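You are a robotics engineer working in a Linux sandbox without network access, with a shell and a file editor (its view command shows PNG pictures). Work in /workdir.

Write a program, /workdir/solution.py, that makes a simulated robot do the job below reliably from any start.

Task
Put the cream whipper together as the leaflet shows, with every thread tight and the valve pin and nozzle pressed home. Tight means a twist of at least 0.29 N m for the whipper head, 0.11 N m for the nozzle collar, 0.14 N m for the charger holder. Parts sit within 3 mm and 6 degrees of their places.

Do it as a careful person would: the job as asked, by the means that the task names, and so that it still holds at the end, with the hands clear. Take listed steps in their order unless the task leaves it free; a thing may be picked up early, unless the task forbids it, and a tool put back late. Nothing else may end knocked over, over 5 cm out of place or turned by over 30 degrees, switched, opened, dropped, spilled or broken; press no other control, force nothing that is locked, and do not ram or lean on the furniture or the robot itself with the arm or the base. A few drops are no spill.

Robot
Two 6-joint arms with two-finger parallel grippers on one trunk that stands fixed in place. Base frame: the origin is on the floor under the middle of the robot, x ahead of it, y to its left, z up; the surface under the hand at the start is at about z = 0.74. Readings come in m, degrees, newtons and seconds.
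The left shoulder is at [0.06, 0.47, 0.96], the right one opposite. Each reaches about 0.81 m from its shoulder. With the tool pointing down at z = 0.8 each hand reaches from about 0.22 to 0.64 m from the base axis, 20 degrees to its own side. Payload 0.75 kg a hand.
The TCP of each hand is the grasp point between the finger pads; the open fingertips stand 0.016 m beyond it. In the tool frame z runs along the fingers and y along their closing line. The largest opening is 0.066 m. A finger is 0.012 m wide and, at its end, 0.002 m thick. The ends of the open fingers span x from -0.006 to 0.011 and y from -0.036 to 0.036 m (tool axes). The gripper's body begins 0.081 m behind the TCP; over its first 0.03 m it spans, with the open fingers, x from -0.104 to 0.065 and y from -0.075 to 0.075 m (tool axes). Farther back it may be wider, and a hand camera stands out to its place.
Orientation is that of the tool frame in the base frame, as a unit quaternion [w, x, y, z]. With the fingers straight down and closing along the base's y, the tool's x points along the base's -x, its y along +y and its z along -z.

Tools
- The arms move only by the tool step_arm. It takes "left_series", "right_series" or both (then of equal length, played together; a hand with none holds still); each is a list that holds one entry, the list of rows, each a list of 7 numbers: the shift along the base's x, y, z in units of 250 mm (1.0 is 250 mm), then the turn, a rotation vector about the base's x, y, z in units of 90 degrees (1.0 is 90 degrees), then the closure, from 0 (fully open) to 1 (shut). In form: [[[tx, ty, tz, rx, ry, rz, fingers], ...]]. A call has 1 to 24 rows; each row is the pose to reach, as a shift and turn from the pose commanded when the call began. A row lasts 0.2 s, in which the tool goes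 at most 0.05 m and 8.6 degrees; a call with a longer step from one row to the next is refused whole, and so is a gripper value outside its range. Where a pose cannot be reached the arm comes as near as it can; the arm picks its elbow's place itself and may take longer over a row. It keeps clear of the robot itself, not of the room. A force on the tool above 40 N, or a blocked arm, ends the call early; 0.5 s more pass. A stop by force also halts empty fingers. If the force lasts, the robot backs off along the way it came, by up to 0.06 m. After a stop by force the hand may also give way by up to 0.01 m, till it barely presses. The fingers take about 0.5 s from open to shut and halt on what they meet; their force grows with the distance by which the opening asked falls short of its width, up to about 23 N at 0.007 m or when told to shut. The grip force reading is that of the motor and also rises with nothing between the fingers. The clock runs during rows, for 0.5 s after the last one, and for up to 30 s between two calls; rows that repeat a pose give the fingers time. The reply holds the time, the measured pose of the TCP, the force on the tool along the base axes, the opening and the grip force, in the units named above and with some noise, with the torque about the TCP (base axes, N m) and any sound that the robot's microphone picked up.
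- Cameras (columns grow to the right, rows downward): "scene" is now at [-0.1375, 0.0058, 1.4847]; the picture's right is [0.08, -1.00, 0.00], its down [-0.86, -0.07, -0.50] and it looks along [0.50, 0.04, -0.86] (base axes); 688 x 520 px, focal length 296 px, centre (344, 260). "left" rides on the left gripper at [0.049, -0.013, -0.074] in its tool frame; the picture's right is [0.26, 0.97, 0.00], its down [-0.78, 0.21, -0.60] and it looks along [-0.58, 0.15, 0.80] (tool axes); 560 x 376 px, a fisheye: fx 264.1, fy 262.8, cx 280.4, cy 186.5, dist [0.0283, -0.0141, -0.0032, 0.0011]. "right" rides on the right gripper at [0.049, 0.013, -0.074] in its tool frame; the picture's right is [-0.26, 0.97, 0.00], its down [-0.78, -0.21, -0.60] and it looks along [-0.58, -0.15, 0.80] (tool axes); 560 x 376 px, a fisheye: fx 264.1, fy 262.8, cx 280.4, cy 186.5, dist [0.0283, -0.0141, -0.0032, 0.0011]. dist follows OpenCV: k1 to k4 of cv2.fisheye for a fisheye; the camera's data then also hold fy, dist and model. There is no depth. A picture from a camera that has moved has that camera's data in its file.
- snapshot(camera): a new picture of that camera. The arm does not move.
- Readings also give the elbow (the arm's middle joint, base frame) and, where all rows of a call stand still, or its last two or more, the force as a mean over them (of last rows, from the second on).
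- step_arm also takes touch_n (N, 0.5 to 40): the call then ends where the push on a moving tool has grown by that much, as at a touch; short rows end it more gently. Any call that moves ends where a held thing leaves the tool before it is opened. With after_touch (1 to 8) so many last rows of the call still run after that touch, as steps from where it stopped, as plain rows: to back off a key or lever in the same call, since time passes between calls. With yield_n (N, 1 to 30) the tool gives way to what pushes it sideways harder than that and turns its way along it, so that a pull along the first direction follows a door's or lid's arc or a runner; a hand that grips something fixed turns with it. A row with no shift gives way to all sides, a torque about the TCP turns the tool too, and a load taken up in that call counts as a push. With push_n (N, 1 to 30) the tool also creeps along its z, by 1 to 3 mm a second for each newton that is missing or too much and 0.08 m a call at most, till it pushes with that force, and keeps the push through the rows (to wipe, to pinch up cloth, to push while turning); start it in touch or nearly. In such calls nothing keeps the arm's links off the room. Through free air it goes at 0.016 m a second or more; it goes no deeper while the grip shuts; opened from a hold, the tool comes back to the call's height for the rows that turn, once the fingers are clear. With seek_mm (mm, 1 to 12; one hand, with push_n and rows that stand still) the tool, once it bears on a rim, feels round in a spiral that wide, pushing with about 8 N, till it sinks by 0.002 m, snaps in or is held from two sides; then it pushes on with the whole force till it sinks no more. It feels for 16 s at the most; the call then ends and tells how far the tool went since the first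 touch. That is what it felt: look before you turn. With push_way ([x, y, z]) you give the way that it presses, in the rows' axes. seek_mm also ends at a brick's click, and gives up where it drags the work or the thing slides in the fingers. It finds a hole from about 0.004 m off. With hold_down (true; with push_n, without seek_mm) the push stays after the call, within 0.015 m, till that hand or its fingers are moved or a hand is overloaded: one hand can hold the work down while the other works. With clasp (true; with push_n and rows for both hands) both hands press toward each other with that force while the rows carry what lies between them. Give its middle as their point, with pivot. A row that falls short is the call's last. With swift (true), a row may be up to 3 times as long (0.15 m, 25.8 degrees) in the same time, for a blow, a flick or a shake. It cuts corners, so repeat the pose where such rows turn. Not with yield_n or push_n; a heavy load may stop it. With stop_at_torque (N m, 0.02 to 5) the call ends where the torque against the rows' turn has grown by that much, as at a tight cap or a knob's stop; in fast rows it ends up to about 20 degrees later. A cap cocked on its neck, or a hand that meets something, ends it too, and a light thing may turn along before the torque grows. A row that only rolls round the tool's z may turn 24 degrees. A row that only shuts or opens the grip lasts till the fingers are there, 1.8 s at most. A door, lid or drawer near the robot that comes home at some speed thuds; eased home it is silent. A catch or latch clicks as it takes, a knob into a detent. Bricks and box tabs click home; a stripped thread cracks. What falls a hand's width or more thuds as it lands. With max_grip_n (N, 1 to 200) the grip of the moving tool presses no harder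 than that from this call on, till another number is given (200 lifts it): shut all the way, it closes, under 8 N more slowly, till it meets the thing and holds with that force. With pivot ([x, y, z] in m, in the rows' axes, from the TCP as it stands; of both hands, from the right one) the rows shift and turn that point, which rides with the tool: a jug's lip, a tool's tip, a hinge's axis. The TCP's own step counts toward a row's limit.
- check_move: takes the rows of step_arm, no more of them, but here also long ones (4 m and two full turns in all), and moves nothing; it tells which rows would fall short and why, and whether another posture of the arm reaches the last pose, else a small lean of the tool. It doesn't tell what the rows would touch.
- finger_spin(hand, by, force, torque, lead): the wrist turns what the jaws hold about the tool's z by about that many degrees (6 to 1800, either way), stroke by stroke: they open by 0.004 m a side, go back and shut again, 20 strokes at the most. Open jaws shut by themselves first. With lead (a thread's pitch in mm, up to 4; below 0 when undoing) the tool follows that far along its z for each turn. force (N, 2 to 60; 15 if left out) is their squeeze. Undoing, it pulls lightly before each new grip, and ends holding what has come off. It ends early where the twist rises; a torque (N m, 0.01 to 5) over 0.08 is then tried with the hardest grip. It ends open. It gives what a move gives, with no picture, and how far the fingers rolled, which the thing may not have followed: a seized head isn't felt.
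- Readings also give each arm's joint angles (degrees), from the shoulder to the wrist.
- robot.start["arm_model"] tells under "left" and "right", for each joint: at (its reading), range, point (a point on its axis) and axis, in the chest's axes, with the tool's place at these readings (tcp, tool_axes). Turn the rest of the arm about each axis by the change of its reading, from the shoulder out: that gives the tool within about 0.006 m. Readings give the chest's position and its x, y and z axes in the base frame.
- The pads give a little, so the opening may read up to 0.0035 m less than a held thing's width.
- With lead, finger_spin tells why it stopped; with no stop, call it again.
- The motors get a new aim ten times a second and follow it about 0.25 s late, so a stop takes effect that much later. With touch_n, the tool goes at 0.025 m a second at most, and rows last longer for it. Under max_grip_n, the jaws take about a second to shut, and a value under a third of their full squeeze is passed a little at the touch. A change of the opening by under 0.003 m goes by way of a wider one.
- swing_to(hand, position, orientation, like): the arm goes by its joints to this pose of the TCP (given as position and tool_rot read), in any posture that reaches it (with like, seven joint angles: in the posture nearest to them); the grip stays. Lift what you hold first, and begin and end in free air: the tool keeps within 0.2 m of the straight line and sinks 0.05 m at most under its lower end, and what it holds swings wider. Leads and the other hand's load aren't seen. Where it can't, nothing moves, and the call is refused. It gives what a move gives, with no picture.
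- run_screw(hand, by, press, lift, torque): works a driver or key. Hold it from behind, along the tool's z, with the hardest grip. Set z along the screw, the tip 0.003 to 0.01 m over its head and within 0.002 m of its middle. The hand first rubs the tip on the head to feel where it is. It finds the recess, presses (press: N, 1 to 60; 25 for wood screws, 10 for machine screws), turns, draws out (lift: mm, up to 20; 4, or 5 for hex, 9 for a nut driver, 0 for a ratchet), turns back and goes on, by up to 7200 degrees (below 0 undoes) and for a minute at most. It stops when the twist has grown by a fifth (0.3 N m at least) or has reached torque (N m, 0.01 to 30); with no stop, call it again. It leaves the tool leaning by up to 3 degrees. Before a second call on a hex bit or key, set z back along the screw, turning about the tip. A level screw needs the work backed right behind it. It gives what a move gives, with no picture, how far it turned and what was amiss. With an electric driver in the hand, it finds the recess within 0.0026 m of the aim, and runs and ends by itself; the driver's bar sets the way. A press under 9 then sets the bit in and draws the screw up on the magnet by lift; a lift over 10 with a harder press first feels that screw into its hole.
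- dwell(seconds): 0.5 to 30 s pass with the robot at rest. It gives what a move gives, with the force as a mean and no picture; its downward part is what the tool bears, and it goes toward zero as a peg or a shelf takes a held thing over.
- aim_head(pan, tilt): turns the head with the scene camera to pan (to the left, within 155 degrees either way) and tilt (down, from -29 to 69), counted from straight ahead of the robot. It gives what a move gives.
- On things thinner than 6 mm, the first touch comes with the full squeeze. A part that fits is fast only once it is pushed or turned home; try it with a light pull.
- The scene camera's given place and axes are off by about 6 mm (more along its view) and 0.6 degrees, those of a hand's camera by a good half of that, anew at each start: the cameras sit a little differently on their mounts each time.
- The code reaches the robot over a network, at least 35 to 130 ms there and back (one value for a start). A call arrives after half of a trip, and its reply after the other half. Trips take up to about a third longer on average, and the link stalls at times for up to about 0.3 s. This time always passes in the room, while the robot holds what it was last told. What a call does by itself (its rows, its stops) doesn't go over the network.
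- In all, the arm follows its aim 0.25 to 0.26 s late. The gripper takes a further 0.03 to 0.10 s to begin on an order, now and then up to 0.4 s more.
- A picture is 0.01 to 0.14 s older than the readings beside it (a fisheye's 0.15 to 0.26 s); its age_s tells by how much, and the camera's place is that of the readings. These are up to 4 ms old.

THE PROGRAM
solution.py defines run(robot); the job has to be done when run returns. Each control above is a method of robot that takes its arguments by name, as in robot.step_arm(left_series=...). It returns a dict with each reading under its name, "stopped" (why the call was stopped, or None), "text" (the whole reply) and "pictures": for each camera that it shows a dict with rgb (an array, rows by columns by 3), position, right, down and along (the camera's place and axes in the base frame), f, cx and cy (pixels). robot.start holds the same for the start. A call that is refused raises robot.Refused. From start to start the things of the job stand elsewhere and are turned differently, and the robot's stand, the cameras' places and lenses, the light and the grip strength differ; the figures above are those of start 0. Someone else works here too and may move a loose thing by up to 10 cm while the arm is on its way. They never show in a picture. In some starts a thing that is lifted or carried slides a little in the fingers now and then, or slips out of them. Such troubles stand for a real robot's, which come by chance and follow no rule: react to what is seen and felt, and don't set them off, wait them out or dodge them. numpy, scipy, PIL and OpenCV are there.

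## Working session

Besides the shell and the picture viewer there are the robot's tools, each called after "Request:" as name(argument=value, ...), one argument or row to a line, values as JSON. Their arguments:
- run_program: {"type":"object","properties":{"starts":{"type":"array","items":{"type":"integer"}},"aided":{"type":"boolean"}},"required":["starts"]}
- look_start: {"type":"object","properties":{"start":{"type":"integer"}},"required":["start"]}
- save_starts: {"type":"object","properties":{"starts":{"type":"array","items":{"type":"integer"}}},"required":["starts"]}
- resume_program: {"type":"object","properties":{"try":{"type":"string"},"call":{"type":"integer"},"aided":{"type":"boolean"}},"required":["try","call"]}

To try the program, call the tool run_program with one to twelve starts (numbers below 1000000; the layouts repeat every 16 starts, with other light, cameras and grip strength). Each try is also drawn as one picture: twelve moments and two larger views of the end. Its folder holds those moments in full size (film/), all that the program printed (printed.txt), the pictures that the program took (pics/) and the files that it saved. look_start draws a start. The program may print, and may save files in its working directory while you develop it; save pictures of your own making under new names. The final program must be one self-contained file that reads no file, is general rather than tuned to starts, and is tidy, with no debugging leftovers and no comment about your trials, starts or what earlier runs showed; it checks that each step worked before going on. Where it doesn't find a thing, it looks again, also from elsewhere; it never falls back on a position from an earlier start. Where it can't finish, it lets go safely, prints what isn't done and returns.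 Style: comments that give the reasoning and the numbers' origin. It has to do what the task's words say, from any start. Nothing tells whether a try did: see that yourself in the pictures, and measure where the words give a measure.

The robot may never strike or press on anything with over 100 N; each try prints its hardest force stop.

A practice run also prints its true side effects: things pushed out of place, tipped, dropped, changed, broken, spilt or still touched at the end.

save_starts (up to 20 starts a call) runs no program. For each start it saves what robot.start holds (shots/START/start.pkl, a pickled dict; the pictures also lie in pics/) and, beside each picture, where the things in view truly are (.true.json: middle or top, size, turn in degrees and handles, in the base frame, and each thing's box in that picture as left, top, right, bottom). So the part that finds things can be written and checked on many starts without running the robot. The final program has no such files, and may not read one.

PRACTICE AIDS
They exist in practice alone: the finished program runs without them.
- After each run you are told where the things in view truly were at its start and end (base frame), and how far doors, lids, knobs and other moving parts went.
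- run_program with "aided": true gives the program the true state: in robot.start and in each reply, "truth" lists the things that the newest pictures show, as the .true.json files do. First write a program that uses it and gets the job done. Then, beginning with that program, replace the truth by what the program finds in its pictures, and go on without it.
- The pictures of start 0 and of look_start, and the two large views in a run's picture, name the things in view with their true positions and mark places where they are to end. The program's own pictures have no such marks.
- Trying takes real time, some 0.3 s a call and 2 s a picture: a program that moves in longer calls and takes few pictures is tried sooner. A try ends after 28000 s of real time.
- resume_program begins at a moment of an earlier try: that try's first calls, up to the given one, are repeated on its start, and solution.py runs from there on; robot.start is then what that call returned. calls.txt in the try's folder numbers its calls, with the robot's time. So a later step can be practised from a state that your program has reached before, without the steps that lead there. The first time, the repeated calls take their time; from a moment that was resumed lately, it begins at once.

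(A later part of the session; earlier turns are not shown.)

```bash
cd /workdir; cat dev/src/25_picture* dev/src/30_world*
```

```text
# ---------------------------------------------------------------------------------------------
# Pictures.
# ---------------------------------------------------------------------------------------------

VIVID = ("red", "brass")  # nothing else in the room has these colours


class Picture:
    """One picture with its lens, its colours sorted into classes and its edges."""

    BINS = 12  # edge directions are told apart in steps of 15 degrees

    def __init__(self, camera, data):
        self.camera = camera
        self.focal = np.array([data["f"], data.get("fy", data["f"])])
        self.centre = np.array([data["cx"], data["cy"]])
        self.fisheye = data["dist"] if data.get("model") == "fisheye" else None
        left, _, right = np.linalg.svd(np.array([data[k] for k in ("right", "down", "along")]).T)
        self.pose = pose(data["position"], left @ right)
        rgb = np.asarray(data["rgb"], np.float32)
        self.size = np.array(rgb.shape[1::-1])
        # The lens blurs in linear light, so only there does an edge keep its place.
        self.light = cv2.GaussianBlur((rgb / 255) ** 2.2, (0, 0), 0.5)
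        soft = cv2.GaussianBlur(rgb, (0, 0), 0.8)
        self.colours = self.sort_colours(soft)
        # A coloured part's edges lie within 3 pixels of its colour; steel takes on any.
        self.tints = {name: cv2.dilate(np.uint8(mask), np.ones((7, 7))) > 0
                      for name, mask in [*self.colours.items(), (None, soft[..., 0] >= 0)]}
        # Edges must stand out of the grain, which the median slope of the picture measures.
        dx, dy = cv2.Sobel(soft, cv2.CV_32F, 1, 0), cv2.Sobel(soft, cv2.CV_32F, 0, 1)
        self.grain = np.median(np.hypot(dx, dy).max(2)[soft.mean(2) > 40])
        self.edges = self.edge_distances(soft, 6 + 1.5 * self.grain)
        self.clear = np.ones(rgb.shape[:2], np.uint8)  # 0 where the robot is in the way
        if self.fisheye is not None:
            v, u = np.indices(rgb.shape[:2])
            self.clear[np.hypot(u - self.centre[0], v - self.centre[1]) > 1.06 * self.focal[0]] = 0

    @staticmethod
    def sort_colours(soft):
        """Red, brass, blue and black pixels. Most of the room is grey, which sets the white.

        Brass that mirrors the blue tray looks green.
        """
        level = np.log(soft + 8)
        grey = level.mean(2)
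        red, blue = (level[..., k] - level[..., 1] for k in (0, 2))
        lit = (grey > np.log(60)) & (grey < np.log(230))
        red, blue = red - np.median(red[lit]), blue - np.median(blue[lit])
        around = cv2.morphologyEx(grey, cv2.MORPH_CLOSE, np.ones((61, 61)))
        return {"red": (red > 0.3) & (red > -2 * blue),
                "brass": np.where(red > 0, (blue < -0.2) & (red < -2 * blue), (blue < 0) & (red < -0.2)),
                "blue": (blue > 0.2) & (red < -0.15),
                "black": (grey < around - 0.45) & (grey < np.log(85)) & (blue < 0.3) & (red < 0.2)}

    def edge_distances(self, soft, least):
        """For each direction, the distance to the nearest edge that runs so, in quarter pixels."""
        dx, dy = cv2.Sobel(soft, cv2.CV_32F, 1, 0), cv2.Sobel(soft, cv2.CV_32F, 0, 1)
        edge = cv2.Canny(dx.astype(np.int16), dy.astype(np.int16), least, 1.8 * least,
                         L2gradient=True) > 0
        twice = np.arctan2(np.atleast_3d(2 * dx * dy).sum(2), np.atleast_3d(dx * dx - dy * dy).sum(2))
        layers = (np.uint8(~edge | (np.cos(twice - 2 * np.pi * k / self.BINS) < np.cos(40 * DEG)))
                  for k in range(self.BINS))
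        return np.array([np.uint8(4 * cv2.distanceTransform(layer, cv2.DIST_L2, 5).clip(0, 63) + 0.5)
                         for layer in layers])

    def pixels(self, points):
        X = (points - self.pose[:3, 3]) @ self.pose[:3, :3]
        if self.fisheye is None:
            return X[..., :2] / np.maximum(X[..., 2:], MM) * self.focal + self.centre
        r = np.hypot(X[..., :1], X[..., 1:2]) + 1e-12
        angle = np.minimum(np.arctan2(r, X[..., 2:]), 1.7)
        bent = angle * np.polyval([*self.fisheye[::-1], 1], angle * angle)
        return X[..., :2] * (bent / r) * self.focal + self.centre

    def slopes(self, points):
        """The points' pixels, and how these change as the points shift."""
        uv = self.pixels(points + np.eye(4, 3)[:, None] * 1e-6)
        return uv[3], np.moveaxis(uv[:3] - uv[3], 0, -1) / 1e-6

    def normals(self, points, tangents):
        t = unit(self.pixels(points + 0.1 * MM * tangents) - self.pixels(points))
        return np.stack([t[..., 1], -t[..., 0]], -1)

    def at(self, layer, uv, *first):
        """A layer's values at these pixels; off the picture, those of its border."""
        u, v = np.moveaxis(np.clip(uv + 0.5, 0, self.size - 1).astype(int), -1, 0)
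        return layer[(*first, v, u)]

    def shows(self, uv, clear):
        return ((uv > 3) & (uv < self.size - 4)).all(-1) & (self.at(clear, uv) > 0)

    def direction(self, normals):
        turn = np.arctan2(normals[..., 1], normals[..., 0]) / np.pi
        return np.round(turn * self.BINS).astype(int) % self.BINS

    def gaps(self, edges, uv, normals):
        return self.at(edges, uv, self.direction(normals)) / 4

    def cover(self, clear, points, margin):
        """Blanks what the convex lump round these points covers, and `margin` pixels more."""
        # The outline is convex on a flat film; a fisheye then bends its sides.
        eye = self.pose[:3, 3]
        toward = turn_onto(UP, unit(points.mean(0) - eye))
        X = (points - eye) @ toward
        X = X / np.maximum(X[:, 2:], MM)
        rim = X[ConvexHull(X[:, :2]).vertices]
        rim = np.linspace(unit(rim), unit(np.roll(rim, -1, 0)), 8, axis=1).reshape(-1, 3)
        if toward[:, 2] @ self.pose[:3, 2] > 0:
            rim = np.clip(self.pixels(eye + rim @ toward.T), -3000, 3000).round().astype(np.int32)
            cv2.fillPoly(clear, [rim], 0)
            cv2.polylines(clear, [rim], True, 0, 2 * margin)

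    def snap(self, layer, uv, normals, reach):
        """How far along each normal the likeliest edge lies, and whether there is one."""
        steps = np.arange(-reach - 1, reach + 1.1, 0.5)
        line = np.float32(uv[:, None] + steps[:, None] * normals[:, None])
        light = np.atleast_3d(cv2.remap(layer, line, None, cv2.INTER_CUBIC,
                                        borderMode=cv2.BORDER_REPLICATE))
        slope = np.linalg.norm(light[:, 2:] - light[:, :-2], axis=2)
        level = 255 * np.maximum(light, 0) ** (1 / 2.2)
        contrast = abs(level[:, 3:-1] - level[:, 1:-3]).max(2)
        before, here, after, steps = slope[:, :-2], slope[:, 1:-1], slope[:, 2:], steps[2:-2]
        peak = (here > before) & (here >= after) & (contrast > 0.8 + self.grain / 5)
        worth = peak * np.sqrt(contrast) * np.exp(-(steps / reach) ** 2)
        best = np.arange(len(uv)), worth.argmax(1)
        bend = np.minimum(before - 2 * here + after, -1e-9)[best]
        return steps[best[1]] + 0.25 * (before - after)[best] / bend, worth[best] > 0


# ---------------------------------------------------------------------------------------------
# What is where. One Kalman filter holds the things' poses together with the robot's own errors
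# (joint offsets, camera mounts), so every picture of a known shape also calibrates the arm.
# ---------------------------------------------------------------------------------------------

def spread(tilt=0.0, yaw=0.0, flat=0.0, z=0.0):
    """A twist's standard deviations from degrees and mm."""
    return np.array([tilt * DEG, tilt * DEG, yaw * DEG, flat * MM, flat * MM, z * MM])


TABLE_Z = 0.74
FITS = 0.55  # a thing is seen when this share of its edges is found
PRIORS = {
    "joints": np.array([2, 2, 2, 3, 3, 4]) * DEG,  # the task: 2 to 6 degrees at the fingers
    "flex": spread(0.15, 0.15, 1.0, 1.0),  # what joint offsets do not explain; it fades with travel
    "camera": spread(0.3, 0.3, 3, 3),  # the task: half of the scene camera's error
    "scene": spread(0.6, 0.6, 6, 8),
    "table": spread(z=4),
}


class World:
    def __init__(self, link):
        self.link = link
        self.random = np.random.default_rng(0)
        names = [hand + " " + kind for hand in HANDS for kind in ("joints", "flex", "camera")]
        names += ["scene", "table", *SHAPES]
        self.slot = {name: slice(6 * k, 6 * k + 6) for k, name in enumerate(names)}
        self.x = np.zeros(6 * len(names))
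        self.cov = np.diag(np.concatenate(
            [PRIORS.get(name.split()[-1], np.zeros(6)) for name in names]) ** 2)
        # Each frame is a twist in x away from `base`, its pose in its parent's frame.
        self.base, self.parent = {"table": pose(UP * TABLE_Z)}, {"table": None}
        self.missed = set()  # the parts that a close look did not find where they were thought to be
        self.unseen = 0  # while parts are being looked for, the arms stay above this height
        self.last = {hand: link.drives[hand].q for hand in HANDS}
        for hand in HANDS:
            given = Picture(hand, link.robot.start["pictures"][hand]).pose
            self.base[hand + " camera"] = inverse(self.pose(hand)) @ given
            self.parent[hand + " camera"] = hand

    # -- frames ---------------------------------------------------------------------------------

    def frame(self, name):
        """A frame's pose, and the Jacobian of its twist by the state."""
        J = np.zeros((6, len(self.x)))
        if name is None:
            return np.eye(4), J
        if name in HANDS:
            drive, joints, flex = self.link.drives[name], *(
                self.slot[name + kind] for kind in (" joints", " flex"))
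            q = drive.q + self.x[joints]
            J[:, joints], J[:, flex] = drive.chain.jacobian(q), np.eye(6)
            return twisted(drive.chain.forward(q), self.x[flex]), J
        above, J = self.frame(self.parent[name])
        T = above @ self.local(name)
        J[3:] -= skew(T[:3, 3] - above[:3, 3]) @ J[:3]
        J[:, self.slot[name]] += np.kron(np.eye(2), above[:3, :3])
        return T, J

    def pose(self, name):
        return self.frame(name)[0]

    def local(self, name):
        return twisted(self.base[name], self.x[self.slot[name]])

    def things(self):
        return [name for name in SHAPES if name in self.parent]

    def rides_on(self, name, other):
        return name == other or (self.parent.get(name) and self.rides_on(self.parent[name], other))

    def lowest(self, name):
        """The thing that stands on the table and bears this one."""
        return name if self.parent[name] not in SHAPES else self.lowest(self.parent[name])

    def riders(self, name):
        """The thing itself and all that it bears."""
        return [other for other in self.things() if self.rides_on(other, name)]

    def hull(self, name):
        """Points round a thing and all that it bears, in its own frame."""
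        return np.vstack([carry(T, shape.hull) for shape, T in self.group(self.riders(name), name)])

    def ground(self, spots):
        """The height over the table of what a thing would stand on there: the table or the tray."""
        inside = abs(carry(inverse(self.local("tray")), spots)[..., :2]) < TRAY_HALF
        return TRAY_FLOOR * inside.all(-1)

    def put(self, name, parent, local, doubt):
        """Sets a frame anew, forgetting what was known of it."""
        slot = self.slot[name]
        self.parent[name], self.base[name], self.x[slot] = parent, local, 0
        self.cov[slot], self.cov[:, slot] = 0, 0
        self.loosen(name, doubt)

    def stand(self, name, P, doubt):
        """Enters a thing as resting on the table in about this pose, give or take `doubt` mm."""
        shape, upright = SHAPES[name], P[2, 2] > 0.9
        spot = carry(P, shape.middle) * [1, 1, 0]
        P = shape.resting(spot + UP * self.ground(spot), rot_z(yaw_of(P)) if upright else P[:3, :3])
        self.put(name, "table", P, spread(0, 4, doubt, 0) if upright else spread(5, 8, doubt, 1.5))

    def loosen(self, name, doubt, about=None):
        """Adds doubt; its turns are about the frame's origin, or a point in the parent's frame."""
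        root = np.diag(doubt)
        if about is not None:
            root[3:] -= skew(self.local(name)[:3, 3] - about) @ root[:3]
        self.cov[self.slot[name], self.slot[name]] += root @ root.T

    def hand_over(self, name, parent):
        """Lets a thing ride on another frame from now on, where it is."""
        (T, J), (above, K) = self.frame(name), self.frame(parent)
        K[3:] -= skew(T[:3, 3] - above[:3, 3]) @ K[:3]
        F = np.eye(len(self.x))
        F[self.slot[name]] = np.kron(np.eye(2), above[:3, :3].T) @ (J - K)
        self.cov = F @ self.cov @ F.T
        self.parent[name], self.base[name] = parent, inverse(above) @ T
        self.x[self.slot[name]] = 0

    def fade(self):
        """After travel, the error that an arm had at its last place no longer holds."""
        for hand, drive in self.link.drives.items():
            keep = np.exp(-np.linalg.norm(drive.q - self.last[hand]) / (60 * DEG))
            slot = self.slot[hand + " flex"]
            self.x[slot] *= keep
            self.cov[slot] *= keep
            self.cov[:, slot] *= keep
            self.loosen(hand + " flex", PRIORS["flex"] * np.sqrt(1 - keep ** 2))
            self.last[hand] = drive.q

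    # -- matching shapes to pictures --------------------------------------------------------------

    def aim(self, picture):
        """Gives the picture its camera's present pose; returns that pose's Jacobian."""
        picture.pose, J = self.frame("scene" if picture.camera == "scene"
                                     else picture.camera + " camera")
        return J

    def group(self, names, frame):
        """These things as (shape, pose in that frame) pairs."""
        into = inverse(self.pose(frame))
        return [(SHAPES[name], into @ self.pose(name)) for name in names]

    def outline(self, picture, name):
        """The edges that nothing known hides, of a thing or a hand's fingers, in its own frame."""
        if name in HANDS:
            shape, hiding = finger_shape(self.link.drives[name].width), []
        else:
            shape, hiding = SHAPES[name], self.group(self.things(), name)
        eye = carry(inverse(self.pose(name)), picture.pose[:3, 3])
        return visible_edges([(shape, pose())], hiding, eye, picture.focal[0])

    def project(self, picture, name, points, tangents):
        """Pixels and normals of a thing's points, and the pixels' Jacobian by the state."""
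        K = self.aim(picture)
        T, J = self.frame(name)
        points = carry(T, points)
        uv, slope = picture.slopes(points)
        own, camera = (np.concatenate([np.cross((points - origin[:3, 3])[:, None], slope), slope], -1)
                       for origin in (T, picture.pose))
        return uv, picture.normals(points, tangents @ T[:3, :3].T), own @ J - camera @ K

    def guess(self, picture, edges, uv, normals, moves):
        """The best-matching state in standard deviations from the mean, by narrowing samples."""
        _, size, ways = np.linalg.svd(moves.reshape(-1, moves.shape[-1]), full_matrices=False)
        size = size[:6] / np.sqrt(len(uv))
        ways = ways[:6][size > 0.6]
        if not len(ways):
            return np.zeros(moves.shape[-1])
        size, moves = size[:len(ways)], moves @ ways.T
        best, blur = np.zeros((1, len(ways))), 1.5 * size[0]
        while blur > 0.5:
            noise = self.random.normal(size=(1200, len(ways))) * np.minimum(1.5, blur / size)
            tried = np.vstack([best, best[np.arange(1200) % len(best)] + noise])
            at = uv + np.einsum("pck,hk->hpc", moves, tried)
            near = np.exp(-(picture.gaps(edges, at, normals) / max(1.3, blur / 4)) ** 2)
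            score = np.where(picture.shows(at, picture.clear), near, 0.3).mean(1)
            best = tried[np.argsort(0.012 * (tried ** 2).sum(1) - score)[:12]]
            blur /= 2.5
        return best[0] @ ways

    def fit(self, picture, name):
        """Matches one thing (or a hand's fingers) and updates the state if it fits.

        Returns the share of its edges that were found, or 0 if too little of it is in view.
        """
        self.aim(picture)
        points, tangents = self.outline(picture, name)
        uv, normals, J = self.project(picture, name, points, tangents)
        if picture.shows(uv, picture.clear).sum() < max(10, 0.3 * len(uv)):
            return 0
        edges, passes = picture.edges, [(picture.light, reach) for reach in (3, 2, 2)]
        if name == "tray":
            # The rim has several edges side by side; only the outer one bounds the blue.
            blue = cv2.GaussianBlur(np.float32(picture.colours["blue"]), (0, 0), 1.2)
            edges, passes[:1] = picture.edge_distances(255 * blue, 100), [(blue, 12), (blue, 4)]
        variance, ways = np.linalg.eigh(self.cov)
        root = ways * np.sqrt(np.maximum(variance, 0))
        start, h = self.x, self.guess(picture, edges, uv, normals, J @ root)
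        # A point is good to 0.4 pixel, and the shapes to 0.25 mm.
        far = np.linalg.norm(carry(self.pose(name), points) - picture.pose[:3, 3], axis=1)
        doubt = np.hypot(0.4, 0.25 * MM * picture.focal[0] / far)
        for layer, reach in passes:
            self.x = start + root @ h
            uv, normals, J = self.project(picture, name, points, tangents)
            shown = picture.shows(uv, picture.clear)
            gap, found = picture.snap(layer, uv, normals, reach)
            A = np.einsum("pc,pck->pk", normals, J) @ root
            wanted = np.where(found, gap, 0) + A @ h
            for _ in range(4):
                weight = (shown & found) / (doubt ** 2 + (wanted - A @ h) ** 2)
                information = np.eye(len(h)) + A.T @ (A * weight[:, None])
                h = np.linalg.solve(information, A.T @ (weight * wanted))
        hits = shown & found & (abs(wanted - A @ h) < 0.3 + doubt)
        colour = SHAPES[name].colour if name in PARTS else None
        if colour in VIVID:
            hits &= picture.at(picture.tints[colour], uv)
        # The small brass pin mirrors its surroundings, which costs it a tenth of its edges.
        share = (hits.sum() / max(shown.sum(), 10) + 0.1 * (colour == "brass")) * (h @ h < 36)
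        if share >= FITS:
            self.x, self.cov = start + root @ h, root @ np.linalg.solve(information, root.T)
        else:
            self.x = start
        self.aim(picture)
        return share

    def choose(self, picture, name, options, enter):
        """Matches a thing, entered in each of these (handicap, pose). True if the best one fits."""
        before, outcomes = (self.x, self.cov, self.base[name]), []
        for handicap, local in options:
            if all(score < 0.92 - handicap for score, _, _ in outcomes):  # few fits are better
                self.x, self.cov = before[0].copy(), before[1].copy()
                enter(local)
                share = self.fit(picture, name)
                after = (self.x, self.cov, self.base[name]) if share >= FITS else before
                outcomes.append((share - handicap, share >= FITS, after))
        _, fits, (self.x, self.cov, self.base[name]) = max(outcomes, key=lambda outcome: outcome[0])
        return fits

    def prepare(self, picture):
        """Calibrates a hand's camera on its own fingers, then blanks the fingers."""
        self.fade()
        hand = picture.camera
        if hand == "scene":
            if "scene" not in self.base or not np.allclose(self.base["scene"], picture.pose, atol=0.002):
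                self.put("scene", None, picture.pose, PRIORS["scene"])
        elif self.link.drives[hand].closure == 0:
            self.fit(picture, hand)
        self.aim(picture)
        if hand != "scene":
            half = self.link.drives[hand].width / 2
            for side in (-1, 1):
                for lump in FINGER_LUMPS:
                    lump = (lump + [0, half, 0]) * [1, side, 1]
                    picture.cover(picture.clear, carry(self.pose(hand), lump), 3)
```

```bash
cd /workdir/dev; cat build.sh; cat src/35_find* src/40_drive*
```

```text
#!/bin/sh
# usage: build.sh [probe.py]  (no argument: the final file)
cd /workdir/dev
if [ -n "$1" ]; then cat src/*.py hook.py "$1" > ../solution.py; else cat src/*.py > ../solution.py; fi
python3 -c "compile(open('/workdir/solution.py').read(),'s','exec')"


# ---------------------------------------------------------------------------------------------
# Finding things whose place is not known: each shape is slid over the table, and scored by the
# share of its edges that the pictures bear out.
# ---------------------------------------------------------------------------------------------

def sheet(x, y, z, step):
    return np.stack(np.meshgrid(*(np.linspace(a, b, 1 + int(np.ceil((b - a) / step - 1e-6)))
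                                  for a, b in (x, y, z))), -1).reshape(-1, 3)


CELL, TILE = 3 * MM, 48 * MM  # a cell is a pixel of the scene camera; over a tile a view is linear
CHANCE = 0.2  # the score of a shape laid over clutter; where it belongs it scores 0.35 to 0.75
FAIR, SURE = 0.3, 0.38
UPRIGHT = [np.eye(3)]
TUMBLED = [rot_y(np.pi)] + [rot_z(heading) @ rot_y(np.pi / 2) for heading in ROUND]


class Finder:
    """Searches pictures whose cameras' poses are known to a few mm, in the table's frame."""

    def __init__(self, world, pictures):
        self.world, self.pictures = world, pictures
        self.table = world.pose("table")

    def boards(self, colour, slack=1.3):
        """For each picture, what an edge at a pixel scores, and whether the pixel counts.

        The layers for the edges' directions lie one under the other, so that one lookup does all.
        """
        boards, worth = [], np.uint8(255 * np.exp(-(np.arange(256) / 4 / slack) ** 2))
        for picture in self.pictures:
            counts = np.pad(picture.clear[3:-3, 3:-3], 3)
            near = cv2.LUT(picture.edges, worth) * (counts * picture.tints[colour])
            board = np.stack(np.broadcast_arrays(near, counts), -1)
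            boards.append(board.reshape(-1, picture.size[0], 2))
        return boards

    def match(self, boards, group, P, reach):
        """Slides a group of shapes up to `reach` from P. Returns the best score and pose."""
        shifts = sheet((-reach, reach), (-reach, reach), (0, 0), CELL)
        side = int(np.sqrt(len(shifts)))
        shifts[:, 2] = self.world.ground(carry(P, group[0][0].middle) + shifts)
        T, moves = self.table @ P, np.float32(np.c_[shifts, np.ones(len(shifts))])
        total, count = 0, 0
        for picture, board in zip(self.pictures, boards):
            uv = picture.pixels(carry(T, group[0][0].middle))
            if not (abs(uv - picture.centre) < picture.size / 2 + 20).all():
                continue
            eye = carry(inverse(T), picture.pose[:3, 3])
            points, tangents = visible_edges(group, group, eye, picture.focal[0])
            points = carry(T, points)
            uv, slopes = picture.slopes(points)
            layer = picture.direction(np.einsum("pck,pk->pc", slopes, tangents @ T[:3, :3].T)[:, ::-1] * [1, -1])
            u, v = (moves @ np.float32(np.c_[slopes[:, k], uv[:, k]].T) for k in (0, 1))
            v = np.clip(v, 0, np.float32(picture.size[1] - 1)) + np.float32(layer * picture.size[1])
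            score, shown = cv2.reduce(cv2.remap(board, u, v, cv2.INTER_NEAREST), 1, cv2.REDUCE_SUM,
                                      dtype=cv2.CV_32F)[:, 0].T
            score = (score / 255 - CHANCE * shown).reshape(side, side)
            # Each view may be off by a cell.
            total += (score + 2 * cv2.dilate(score, np.ones((3, 3)))).ravel() / 3
            count += 0.75 * shown + 0.25 * len(points)
        scores = CHANCE + np.atleast_1d(total / (count + 30))  # few points prove little
        return scores.max(), shifted(P, shifts[scores.argmax()])

    def tiles(self, shape, area):
        """The tiles of this area with a spot round which most views show edges of the right colour."""
        tiles = sheet(*area, (0, 0), TILE)
        spots = tiles[:, None] + sheet((-2, 2), (-2, 2), (0, 0), 1) * TILE / 5 + UP * min(shape.radius, shape.height / 2)
        votes = np.zeros(spots.shape[:2])
        for picture in self.pictures:
            edges = (picture.edges.min(0) == 0) & (picture.clear > 0) & picture.tints[shape.colour]
            free = cv2.distanceTransform(np.uint8(~edges), cv2.DIST_L2, 3)
            uv, slopes = picture.slopes(carry(self.table, spots.reshape(-1, 3)))
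            reach = (shape.radius + 6 * MM) * np.linalg.norm(slopes, axis=2).max(1)
            near = np.where(picture.at(free, uv) < reach, 1, -1)
            votes += (picture.shows(uv, picture.clear) * near).reshape(votes.shape)
        votes = votes.max(1)
        return tiles[votes > 0]

    def group(self, name):
        world = self.world
        return world.group(world.riders(name), name) if name in world.parent else [(SHAPES[name], pose())]

    def cores(self, name):
        """What of a thing, and of all that it bears, is round about its axis."""
        return [(part.core, T) for part, T in self.group(name) if np.hypot(*T[:2, 3]) < 5 * MM]

    def search(self, name, area, turns):
        """The best score and pose of a thing, with all that it bears, turned one of these ways."""
        shape, group = SHAPES[name], self.group(name)
        boards = self.boards(shape.colour)

        def best(group, spots, turns, reach):
            found = [self.match(boards, group, shape.resting(spot, R), reach)
                     for spot in spots for R in turns if shape.stays(R)]
            # With 25 ways to lie, clutter comes to match one of them: each gets a handicap.
            return max(((score - 0.05 * (P[2, 2] < 0.9), P) for score, P in found),
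                       key=lambda pair: pair[0], default=(0, None))

        score, P = best(self.cores(name), self.tiles(shape, area), turns, TILE / 2)
        if score and any(part.lines for part, _ in group):
            spins = [P[:3, :3] @ rot_z(a) for a in np.arange(0, 360, 8) * DEG]
            P = best(group, [carry(P, shape.middle) * [1, 1, 0]], spins, CELL)[1]
        return score, P

    def blank(self, name):
        """Blanks a known thing in all pictures, so that no other one claims its edges."""
        shape, corners = SHAPES[name], np.array(list(product((-1, 1), repeat=3)))
        lumps = [shape.hull] if name in PARTS else [
            carry(T, corners * (half + [rounding, rounding, 0])) for T, half, rounding in shape.blocks]
        for picture, lump in product(self.pictures, lumps):
            picture.cover(picture.clear, carry(self.world.pose(name), lump), 1)

    def identify(self, names, area, last):
        """Enters these things in the world: those still in their `last` pose, then plain cases."""
        self.blank("tray")
        self.blank("leaflet")
        names = sorted(names, key=lambda name: (name != "bottle", SHAPES[name].colour is None,
                                                -SHAPES[name].radius))
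        areas = dict.fromkeys(names, area)
        for turns in (None, UPRIGHT, UPRIGHT + TUMBLED):
            for name in [name for name in names if turns or name in last]:
                colour = SHAPES[name].colour
                score, P = (self.search(name, areas[name], turns) if turns else
                            self.match(self.boards(colour), self.cores(name), last[name], 3 * CELL))
                if score > (SURE if turns is UPRIGHT else FAIR - 0.08 * (colour in VIVID)):
                    names.remove(name)
                    self.world.stand(name, P, 4)
                    for part in self.world.riders(name):
                        self.blank(part)
                elif score > FAIR + 0.03:  # it is about there, but may have fallen over
                    areas[name] = P[:2, 3:] + [-TILE, TILE]
        if names:
            raise Trouble("not found: " + ", ".join(names))

    def on_table(self, uv, height):
        """The points at this height over the table that the scene camera has at these pixels."""
        picture = self.pictures[0]
        T = inverse(self.table) @ picture.pose
        rays = np.c_[(uv - picture.centre) / picture.focal, np.ones(len(uv))] @ T[:3, :3].T
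        return T[:3, 3] + rays * (height - T[2, 3]) / rays[:, 2:]

    def tray(self):
        """The tray is the largest blue patch."""
        count, labels, stats, _ = cv2.connectedComponentsWithStats(
            cv2.morphologyEx(np.uint8(self.pictures[0].colours["blue"]), cv2.MORPH_OPEN, np.ones((3, 3))))
        if count > 1:
            patch = np.argwhere(labels == 1 + stats[1:, cv2.CC_STAT_AREA].argmax())[:, ::-1]
            middle, size, turn = cv2.minAreaRect(np.float32(self.on_table(patch, 6 * MM)[:, :2]))
            if np.allclose(sorted(size)[::-1], 2 * TRAY_HALF, atol=0.04):
                return pose([*middle, 0], rot_z((turn + 90 * (size[0] < size[1])) % 180 * DEG))
        raise Trouble("the tray is not in view")

    def leaflet(self):
        """The leaflet stands behind the tray, facing the robot."""
        group, tray = [(SHAPES["leaflet"], pose())], self.world.local("tray")[:3, 3]
        spots = tray + sheet((0.12, 0.36), (-0.48, 0.48), (0, 0), TILE)
        boards = self.boards(None, slack=2.5)
        score, P = max((self.match(boards, group, pose(spot, rot_z(turn * DEG)), TILE / 2)
                        for spot in spots for turn in range(-114, -65, 4)), key=lambda found: found[0])
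        if score < SURE:
            raise Trouble("the leaflet is not in view")
        return P

    def front(self):
        """The table's front edge: the first sharp step in brightness from the tray on."""
        picture, tray = self.pictures[0], self.world.local("tray")[:3, 3]
        xs = tray[0] - np.arange(0.11, 0.35, CELL)
        points = np.array([sheet((x, x), (-0.4, 0.2), (0, 0), 0.01) for x in xs])
        uv = picture.pixels(carry(self.table, points))
        across = picture.gaps(picture.edges, uv, picture.normals(carry(self.table, points), np.eye(3)[1]))
        return xs[np.argmax(np.median(across, axis=1) < 1.5)]


# ---------------------------------------------------------------------------------------------
# Driving the joints.
# ---------------------------------------------------------------------------------------------

# A joint comes to rest short of its aim: gravity pulls it down by SAG for each N m, and friction
# holds it within a band of SLACK + LOADED for each N m (degrees, measured with steps to and
# fro). At the fingers that makes up to 15 mm, so every row's aim leads by as much.
SAG = np.array([0.16, 0.18, 0.15, 0.35, 0.35, 0.35]) * DEG
SLACK = np.array([0.16, 0.15, 0.1, 0.1, 0.1, 0.06]) * DEG
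LOADED = np.array([0, 0.1, 0.07, 0, 0, 0]) * DEG
OPEN = 0.066
PACE = 0.034  # m a row in free air


class Drive:
    """Moves one arm along paths of joint angles, as the motors read them."""

    def __init__(self, link, hand):
        self.link, self.hand = link, hand
        start = link.robot.start
        self.chain = Chain(start["arm_model"][hand], np.array(start["chest position"]))
        self.closure, self.friction = 0.0, np.ones(6)
        self.doubt = np.tile(np.diag([0, 0.3 ** 2]), (6, 1, 1))  # of each joint's aim and friction
        self.read(start)
        self.rebase()

    def read(self, reply):
        w, x, y, z = reply[self.hand + "_tool_rot"]
        T = pose(reply[self.hand + "_position"], Rotation.from_quat([x, y, z, w]).as_matrix())
        self.q = self.chain.blend(np.delete(reply[self.hand + "_joint angles"], 2) * DEG, T)
        self.width = reply[self.hand + "_gripper_width"]
        self.force = np.array(reply[self.hand + "_ft_force"])
        self.twist = -T[:3, 2] @ reply[self.hand + "_moment"]  # against a clockwise turn

    def band(self, q):
        """The middle and half width of the aims at which the joints rest at q."""
        torque = self.chain.weight(q)
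        return q - SAG * torque, self.friction * (SLACK + LOADED * abs(torque))

    def rebase(self):
        """Rows count from the robot's own aim, which it doesn't tell; this guesses it afresh."""
        self.aim = self.band(self.q)[0]
        self.doubt[:, 0], self.doubt[:, :, 0] = 0, 0
        self.doubt[:, 0, 0] = (0.7 * DEG) ** 2

    def learn(self, over, way, travel):
        """What a move leaves over tells of each joint's aim and friction; 0.12 degree is chance."""
        self.doubt[:, 0, 0] += (0.04 * DEG) ** 2 + (0.006 * travel) ** 2
        self.doubt[:, 1, 1] += 0.02 ** 2
        slope = np.c_[abs(way), -way * self.band(self.q)[1] / self.friction]
        shared = np.einsum("jab,jb->ja", self.doubt, slope)
        gain = shared / ((slope * shared).sum(1, keepdims=True) + (0.12 * DEG) ** 2)
        self.aim = self.aim + gain[:, 0] * over
        self.friction = np.clip(self.friction + gain[:, 1] * over, 0.3, 2.5)
        self.doubt -= gain[:, :, None] * shared[:, None]

    def play(self, aims, **options):
        """Sends these joint aims as rows. Returns why the robot stopped early, or None."""
        now = self.chain.forward(self.aim)
        twists = [twist_between(now, self.chain.forward(aim)) for aim in aims]
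        rows = [np.r_[t[3:] / 0.25, t[:3] / (90 * DEG), self.closure].tolist() for t in twists]
        reply = self.link.call("step_arm", **{self.hand + "_series": [rows]}, **options)
        warnings = [words for words in ("out of reach", "leant on") if words in reply["text"]]
        stop = reply["stopped"] or ", ".join(warnings) or None
        self.aim = aims[-1]
        if stop:
            self.rebase()
        return stop

    def follow(self, path, pace=PACE, free=True, **options):
        """Runs along a dense joint path at `pace` m a row. Returns why it stopped, or None."""
        path = np.array(path)
        poses = [self.chain.forward(q) for q in path]
        steps = np.array([twist_between(a, b) for a, b in zip(poses, poses[1:])])
        # A row may go 50 mm and 8.6 degrees; the rest is kept for the change of lead.
        cost = np.maximum(np.linalg.norm(steps[:, 3:], axis=1) / pace,
                          np.linalg.norm(steps[:, :3], axis=1) / (6 * DEG)) + 1e-9
        cost = np.r_[0, np.cumsum(cost)]
        marks = np.linspace(0, cost[-1], int(np.ceil(cost[-1])) + 1)
        knots = np.array([np.interp(marks, cost, path[:, j]) for j in range(6)]).T
        aims, resting, way = [], knots[0], np.zeros(6)
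        for q in knots[1:]:
            # Joints that have under 0.03 degree to go are left where friction holds them.
            going = abs(q - resting) > 0.03 * DEG
            way, resting = np.where(going, np.sign(q - resting), way), np.where(going, q, resting)
            middle, half = self.band(resting)
            aim = middle + way * half
            last = aims[-1] if aims else self.aim
            step = twist_between(self.chain.forward(last), self.chain.forward(aim))
            if np.linalg.norm(step[3:]) > 0.047 or np.linalg.norm(step[:3]) > 8 * DEG:
                aims.append((last + aim) / 2)
            aims.append(aim)
        aims += aims[-1:] * 2  # time to come to rest before a picture
        for k in range(0, len(aims), 24):
            stop = self.play(aims[k:k + 24], **options)
            if stop:
                return stop
        if free:
            self.learn(self.q - resting, way, abs(path[-1] - path[0]).max())
        return None

    def swing(self, q):
        """Goes there by the joints: rows cannot pass through a straight wrist."""
        T = self.chain.forward(self.band(q)[0])
        self.link.call("swing_to", hand=self.hand, position=T[:3, 3].tolist(),
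                       orientation=np.roll(Rotation.from_matrix(T[:3, :3]).as_quat(), 1).tolist(),
                       like=np.insert(q / DEG, 2, 0).tolist())
        self.rebase()

    def bear(self, push, times=1):
        """Presses straight down with this force.

        A lower aim alone would not do: the elbow gives way, and about half as much again would
        push sideways and tip the bottle. So each joint gets the aim that its torque needs.
        """
        for _ in range(times):
            torques = self.chain.jacobian(self.q)[3:].T @ (self.force - push * UP)
            aim = self.aim + SAG * torques
            stop = self.play([*np.linspace(self.aim, aim, 4)[1:], aim, aim])
            if stop:
                raise Trouble(f"the {self.hand} arm was stopped: {stop}")

    def roll(self, angle, pace, **options):
        """Turns the fingers alone, clockwise as seen from behind them, by `pace` a row."""
        aim = self.aim + np.r_[np.zeros(5), self.chain.sign * angle]
        return self.play(np.linspace(self.aim, aim, 1 + int(np.ceil(abs(angle) / pace)))[1:], **options)

    def grip(self, opening, **options):
        self.closure = float(np.clip(1 - opening / OPEN, 0, 1))
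        return self.play([self.aim] * 3, **options)


class Link:
    """The one door to the robot: every reply updates both arms' readings."""

    def __init__(self, robot):
        self.robot, self.heard = robot, ""
        self.drives = {hand: Drive(self, hand) for hand in HANDS}

    def call(self, tool, **arguments):
        try:
            reply = getattr(self.robot, tool)(**arguments)
        except self.robot.Refused as why:
            raise Trouble(f"{tool} was refused: {why}") from why
        self.heard += str(reply.get("heard") or "")
        if "left_position" in reply:
            for drive in self.drives.values():
                drive.read(reply)
        return reply
```

```bash
cd /workdir/dev; cat src/50_arm*
```

```text
# ---------------------------------------------------------------------------------------------
# Moving an arm in true coordinates, clear of everything that is known.
# ---------------------------------------------------------------------------------------------

# Within the box that the task gives, the gripper's body is a cross: the fingers' rail, a bracket
# and the camera, with the wrist behind them. These spans (mm), and the top front edge (x, z) of
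# the deck that both arms stand on, are as check_move tells them.
BODY = [((-27, 27), (-75, 75), (-112, -66)), ((-90, -27), (-24, 24), (-140, -83)),
        ((-108, -90), (-24, 24), (-130, -99)), ((27, 65), (-32, 32), (-105, -64)),
        ((-45, 30), (-38, 38), (-170, -112))]
DECK = np.array([0.193, 0.837])
SKIN = np.vstack([sheet(x, y, (z, z), step) for x, y, ends in BODY
                  for z, step in zip(np.linspace(*ends, 3), (30, 30, 16))]) * MM
# One finger; its second number counts outward from the pad.
FINGER = np.vstack([sheet(x, y, (z, z), 12) for x, y, z in (
    ((-2.5, 8), (0, 2.5), 16.5), ((-5, 10), (0, 6), 8), ((-8, 11), (0, 9), 0),
    ((-12, 13), (0, 14), -11), ((-17, 20), (0, 22), -25), ((-23, 27), (0, 30), -42),
    ((-32, 27), (0, 40), -62))]) * MM
# The forearm's radius, from the elbow to the wrist.
FOREARM = np.array([50] * 10 + [47, 41, 35]) * MM


class Room:
    """A snapshot of the obstacles, for quick distance checks."""

    def __init__(self, world, hand, gone=(), gripped=None):
        # Of a thing that is to be gripped, and what sits on it, only what sticks out is in the way.
        blocks = [(world.pose(name) @ T, half, rounding) for name in world.things()
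                  if name not in gone and not world.rides_on(name, hand) for T, half, rounding in
                  (SHAPES[name].bulges if gripped in (name, world.parent[name]) else SHAPES[name].blocks)]
        other = world.pose(HANDS[hand == "left"])
        blocks += [(other @ T, half, rounding) for T, half, rounding in (
            block(*spans) for spans in BODY + [((-30, 27), (-70, 70), (-66, 17)),
                                               ((-45, 45), (-45, 45), (-240, -170))])]
        blocks += [(pose(drive.chain.shoulder), np.array([0, 0, 0.05]), 0.08)
                   for drive in world.link.drives.values()]
        self.into = np.float32([inverse(T)[:3] for T, _, _ in blocks]).transpose(1, 0, 2).copy()
        self.half = np.float32([half for _, half, _ in blocks]).T[..., None]
        self.rounding = np.float32([rounding for _, _, rounding in blocks])[:, None]
        self.floor = world.pose("table")[2, 3] + max(TRAY_FLOOR, world.unseen)

    def distances(self, points):
        inside = self.into @ np.float32(np.c_[points, np.ones(len(points))].T)
        x, y, z = np.maximum(abs(inside) - self.half, 0) ** 2
        return np.sqrt((np.maximum(np.sqrt(x + y) - self.rounding, 0) ** 2 + z).min(0))


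class Arm:
    def __init__(self, world, hand):
        self.world, self.hand = world, hand
        self.drive = world.link.drives[hand]
        self.chain = self.drive.chain

    def pose(self):
        return self.world.pose(self.hand)

    def errors(self):
        return (self.world.x[self.world.slot[self.hand + kind]] for kind in (" joints", " flex"))

    def joints(self, T, room=3 * DEG, bend=0):
        """The readings at which the tool truly has this pose, or None if out of reach.

        The wrist must stay 12 degrees from straight, bent as now unless `bend` says which way.
        """
        offsets, flex = self.errors()
        q = self.chain.solve(twisted(T, -flex))
        if q is None:
            return None
        q = wrap(q - offsets)
        bent = q[4] * np.sign(bend or self.drive.q[4]) - 12 * DEG
        return q if min(bent, self.chain.room(q)) > room else None

    def hand_points(self, opening):
        finger = FINGER + [0, opening / 2, 0]
        return np.vstack([finger, finger * [1, -1, 1], SKIN])

    def clearance(self, room, opening=None):
        """A function for the least gap between the arm, with its load, and anything else.

        With `opening` it is for work close in: the load and the fingers' height don't count.
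        """
        world, offsets = self.world, next(self.errors())
        points = [self.hand_points(opening or self.drive.width)] + [
            carry(inverse(self.pose()) @ world.pose(name), SHAPES[name].hull)
            for name in world.things() if world.rides_on(name, self.hand) and not opening]
        points = np.vstack(points)
        low = np.r_[FOREARM > 0, points[:, 2] < (-0.02 if opening else 1)]
        radius = np.r_[FOREARM, np.zeros(len(points))]

        def placed(q):
            _, joints, T = self.chain.frames(q)
            return np.vstack([np.linspace(joints[2], joints[3], len(FOREARM)), carry(T, points)])

        def gap(q):
            # The robot guards its deck by its own readings, so both they and the truth must clear it.
            true = placed(q + offsets)
            deck = np.linalg.norm(np.maximum(np.array([true, placed(q)])[..., ::2] - DECK, 0), axis=2)
            return min((np.minimum(room.distances(true), deck) - radius).min(),
                       (true[:, 2] - radius)[low].min() - room.floor)
        return gap

    def travel(self, goal, margin=0.03, low=False):
        """Goes to these joint readings through free air, by way of raised poses if need be.

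        With `low` it goes slowly and rather round things than over them, so that a load that
        slips does not fall far.
        """
        if goal is None:
            raise Trouble(f"that is out of the {self.hand} arm's reach")
        gap, start = self.clearance(Room(self.world, self.hand)), self.drive.q
        ends = [(self.chain.forward(q)[:3, 3], gap(q)) for q in (start, goal)]
        random = self.world.random

        def leg(a, b):
            """The joint-straight path, if it keeps the margin; less only near a tighter end."""
            path = np.linspace(a, b, 3 + int(abs(b - a) @ [0.5, 0.5, 0.4, 0.2, 0.2, 0.12] / 0.012))
            for q in path[random.permutation(len(path))]:
                here = self.chain.forward(q)[:3, 3]
                if gap(q) < min(margin, *(least - abs(least) / 5 - MM + 0.15 * np.linalg.norm(here - end)
                                          for end, least in ends)):
                    return None
            return path

        def raised(q, shift):
            """The hand drawn up, and toward the shoulder as far as reach demands."""
            T = self.chain.forward(q)
            inward = unit((self.chain.shoulder - T[:3, 3]) * [1, 1, 0])
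            for pull in np.arange(0, 0.2, 0.02):
                up = self.chain.solve(shifted(T, shift + pull * inward))
                if (up is not None and self.chain.room(np.r_[up[:5], 0]) > 4 * DEG
                        and up[4] * np.sign(q[4]) > 12 * DEG):
                    return np.r_[up[:5], q[5]]
            return q

        heights = (0, 0.04, 0.09, 0.15, 0.22, 0.3)
        lifts = [np.outer(pair, UP) for pair in sorted(product(heights, heights), key=sum)]
        lifts += list(random.uniform([-0.12, -0.12, 0], [0.12, 0.12, 0.3], (400, 2, 3)))
        if low:  # these detours come no nearer to the table's edge than the ends do
            x = np.array([end[0] for end, _ in ends])
            detours = random.uniform([-0.1, -0.15, 0], [0.12, 0.15, 0.02], (300, 2, 3))
            detours[..., 0] = np.maximum(detours[..., 0], x.min() - x)
            lifts[1:1] = [np.outer([0.015, 0.015], UP), *sorted(detours, key=np.linalg.norm)]
        for a, b in lifts:
            stops = [start, raised(start, a), raised(goal, b), goal]
            legs = []
            for ends_of_leg in zip(stops, stops[1:]):
                legs.append(leg(*ends_of_leg))
                if legs[-1] is None:
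                    break
            else:
                self.check(self.drive.follow(np.vstack(legs), PACE * (0.6 if low else 1)))
                return
        raise Trouble(f"no free way for the {self.hand} arm")

    def check(self, stop):
        self.world.fade()
        if stop:
            raise Trouble(f"the {self.hand} arm was stopped: {stop}")

    def park(self, level=False):
        """Goes up beside the scene camera's view, the fingers down or, with `level`, ahead."""
        side = np.sign(self.chain.shoulder[1])
        down = self.chain.solve(pose([0.22, side * 0.4, 1.09], rot_z(-side * 20 * DEG) @ DOWN))
        ahead = down * [1, 1, 1, 1, 0, 1] - [0, 0, 0, 0, 25 * DEG, 0]
        here, there = (down if self.drive.q[4] > 0 else ahead), (ahead if level else down)
        if abs(here - self.drive.q).max() > 3 * DEG:
            self.travel(here)
        if here is not there:
            self.drive.swing(there)

    def straight(self, T):
        """The joint path that takes the tool to T along a straight line."""
        here, path = self.pose(), [self.drive.q]
        twist = twist_between(here, T)
        steps = 1 + int(np.linalg.norm(twist[3:]) / 0.005 + np.linalg.norm(twist[:3]) / (3 * DEG))
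        for k in range(1, steps + 1):
            q = self.joints(twisted(here, twist * k / steps), 0.0)
            if q is None or abs(q - path[-1]).max() > 20 * DEG:
                raise Trouble(f"the {self.hand} arm cannot go straight there")
            path.append(q)
        return path

    def line(self, T, pace=0.015, **options):
        self.check(self.drive.follow(self.straight(T), pace, **options))

    def miss(self, T):
        """How far the tool is from T; a degree counts as 1 mm."""
        twist = twist_between(self.pose(), T)
        return max(np.linalg.norm(twist[3:]), np.linalg.norm(twist[:3]) / DEG * MM)

    def settle(self, T, within=0.7 * MM):
        """Goes to T, then takes out what friction and gravity have left over."""
        for _ in range(5):
            if self.miss(T) < within:
                break
            self.line(T)

    def attitudes(self, point, leans, yaws):
        """Tool attitudes with the fingers down, leaning away from the shoulder by `leans`."""
        away = unit((point - self.chain.shoulder) * [1, 1, 0])
        return [(lean, rot_exp(np.cross(away, UP) * lean) @ rot_z(yaw) @ DOWN)
                for lean in leans for yaw in yaws]

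    def snapshot(self):
        reply = self.world.link.call("snapshot", camera=self.hand)
        picture = Picture(self.hand, reply["pictures"][self.hand])
        self.world.prepare(picture)
        return picture

    def gaze(self, point, far, yaws=ROUND, ignore=()):
        """Brings the camera to about `far` from the point, with a free line of sight to it."""
        world, room = self.world, Room(self.world, self.hand)
        gap, eye = self.clearance(room), world.local(self.hand + " camera")[:3, 3]
        # The fingers leave the view free from 4 degrees outside the tool's z to 25 inside.
        sight = unit(np.array([-0.21, -4 * eye[1], 1]))
        options = []
        for lean, R in self.attitudes(point, np.array([0, 15, 30, 45]) * DEG, yaws):
            for more in (1, 1.2, 1.5):
                T = pose(point - R @ (eye + more * far * sight), R)
                q = self.joints(T, 6 * DEG)
                if q is not None:
                    cost = lean + 2 * more + 0.2 * np.linalg.norm(q - self.drive.q)
                    options.append((cost, q, carry(T, eye)))
        others = [(SHAPES[name], inverse(world.pose(name))) for name in world.things()
                  if name not in ignore and not world.rides_on(name, self.hand)]
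        around = point + 0.012 * np.array([[1, 0, 0], [-1, 0, 0], [0, 1, 0], [0, -1, 0]])
        for _, q, place in sorted(options, key=lambda option: option[0]):
            if gap(q) > 0.025 and not any(shape.hides(carry(into, around), carry(into, place)).any()
                                          for shape, into in others):
                return self.travel(q)
        raise Trouble(f"the {self.hand} camera finds no view of {point.round(2)}")
```

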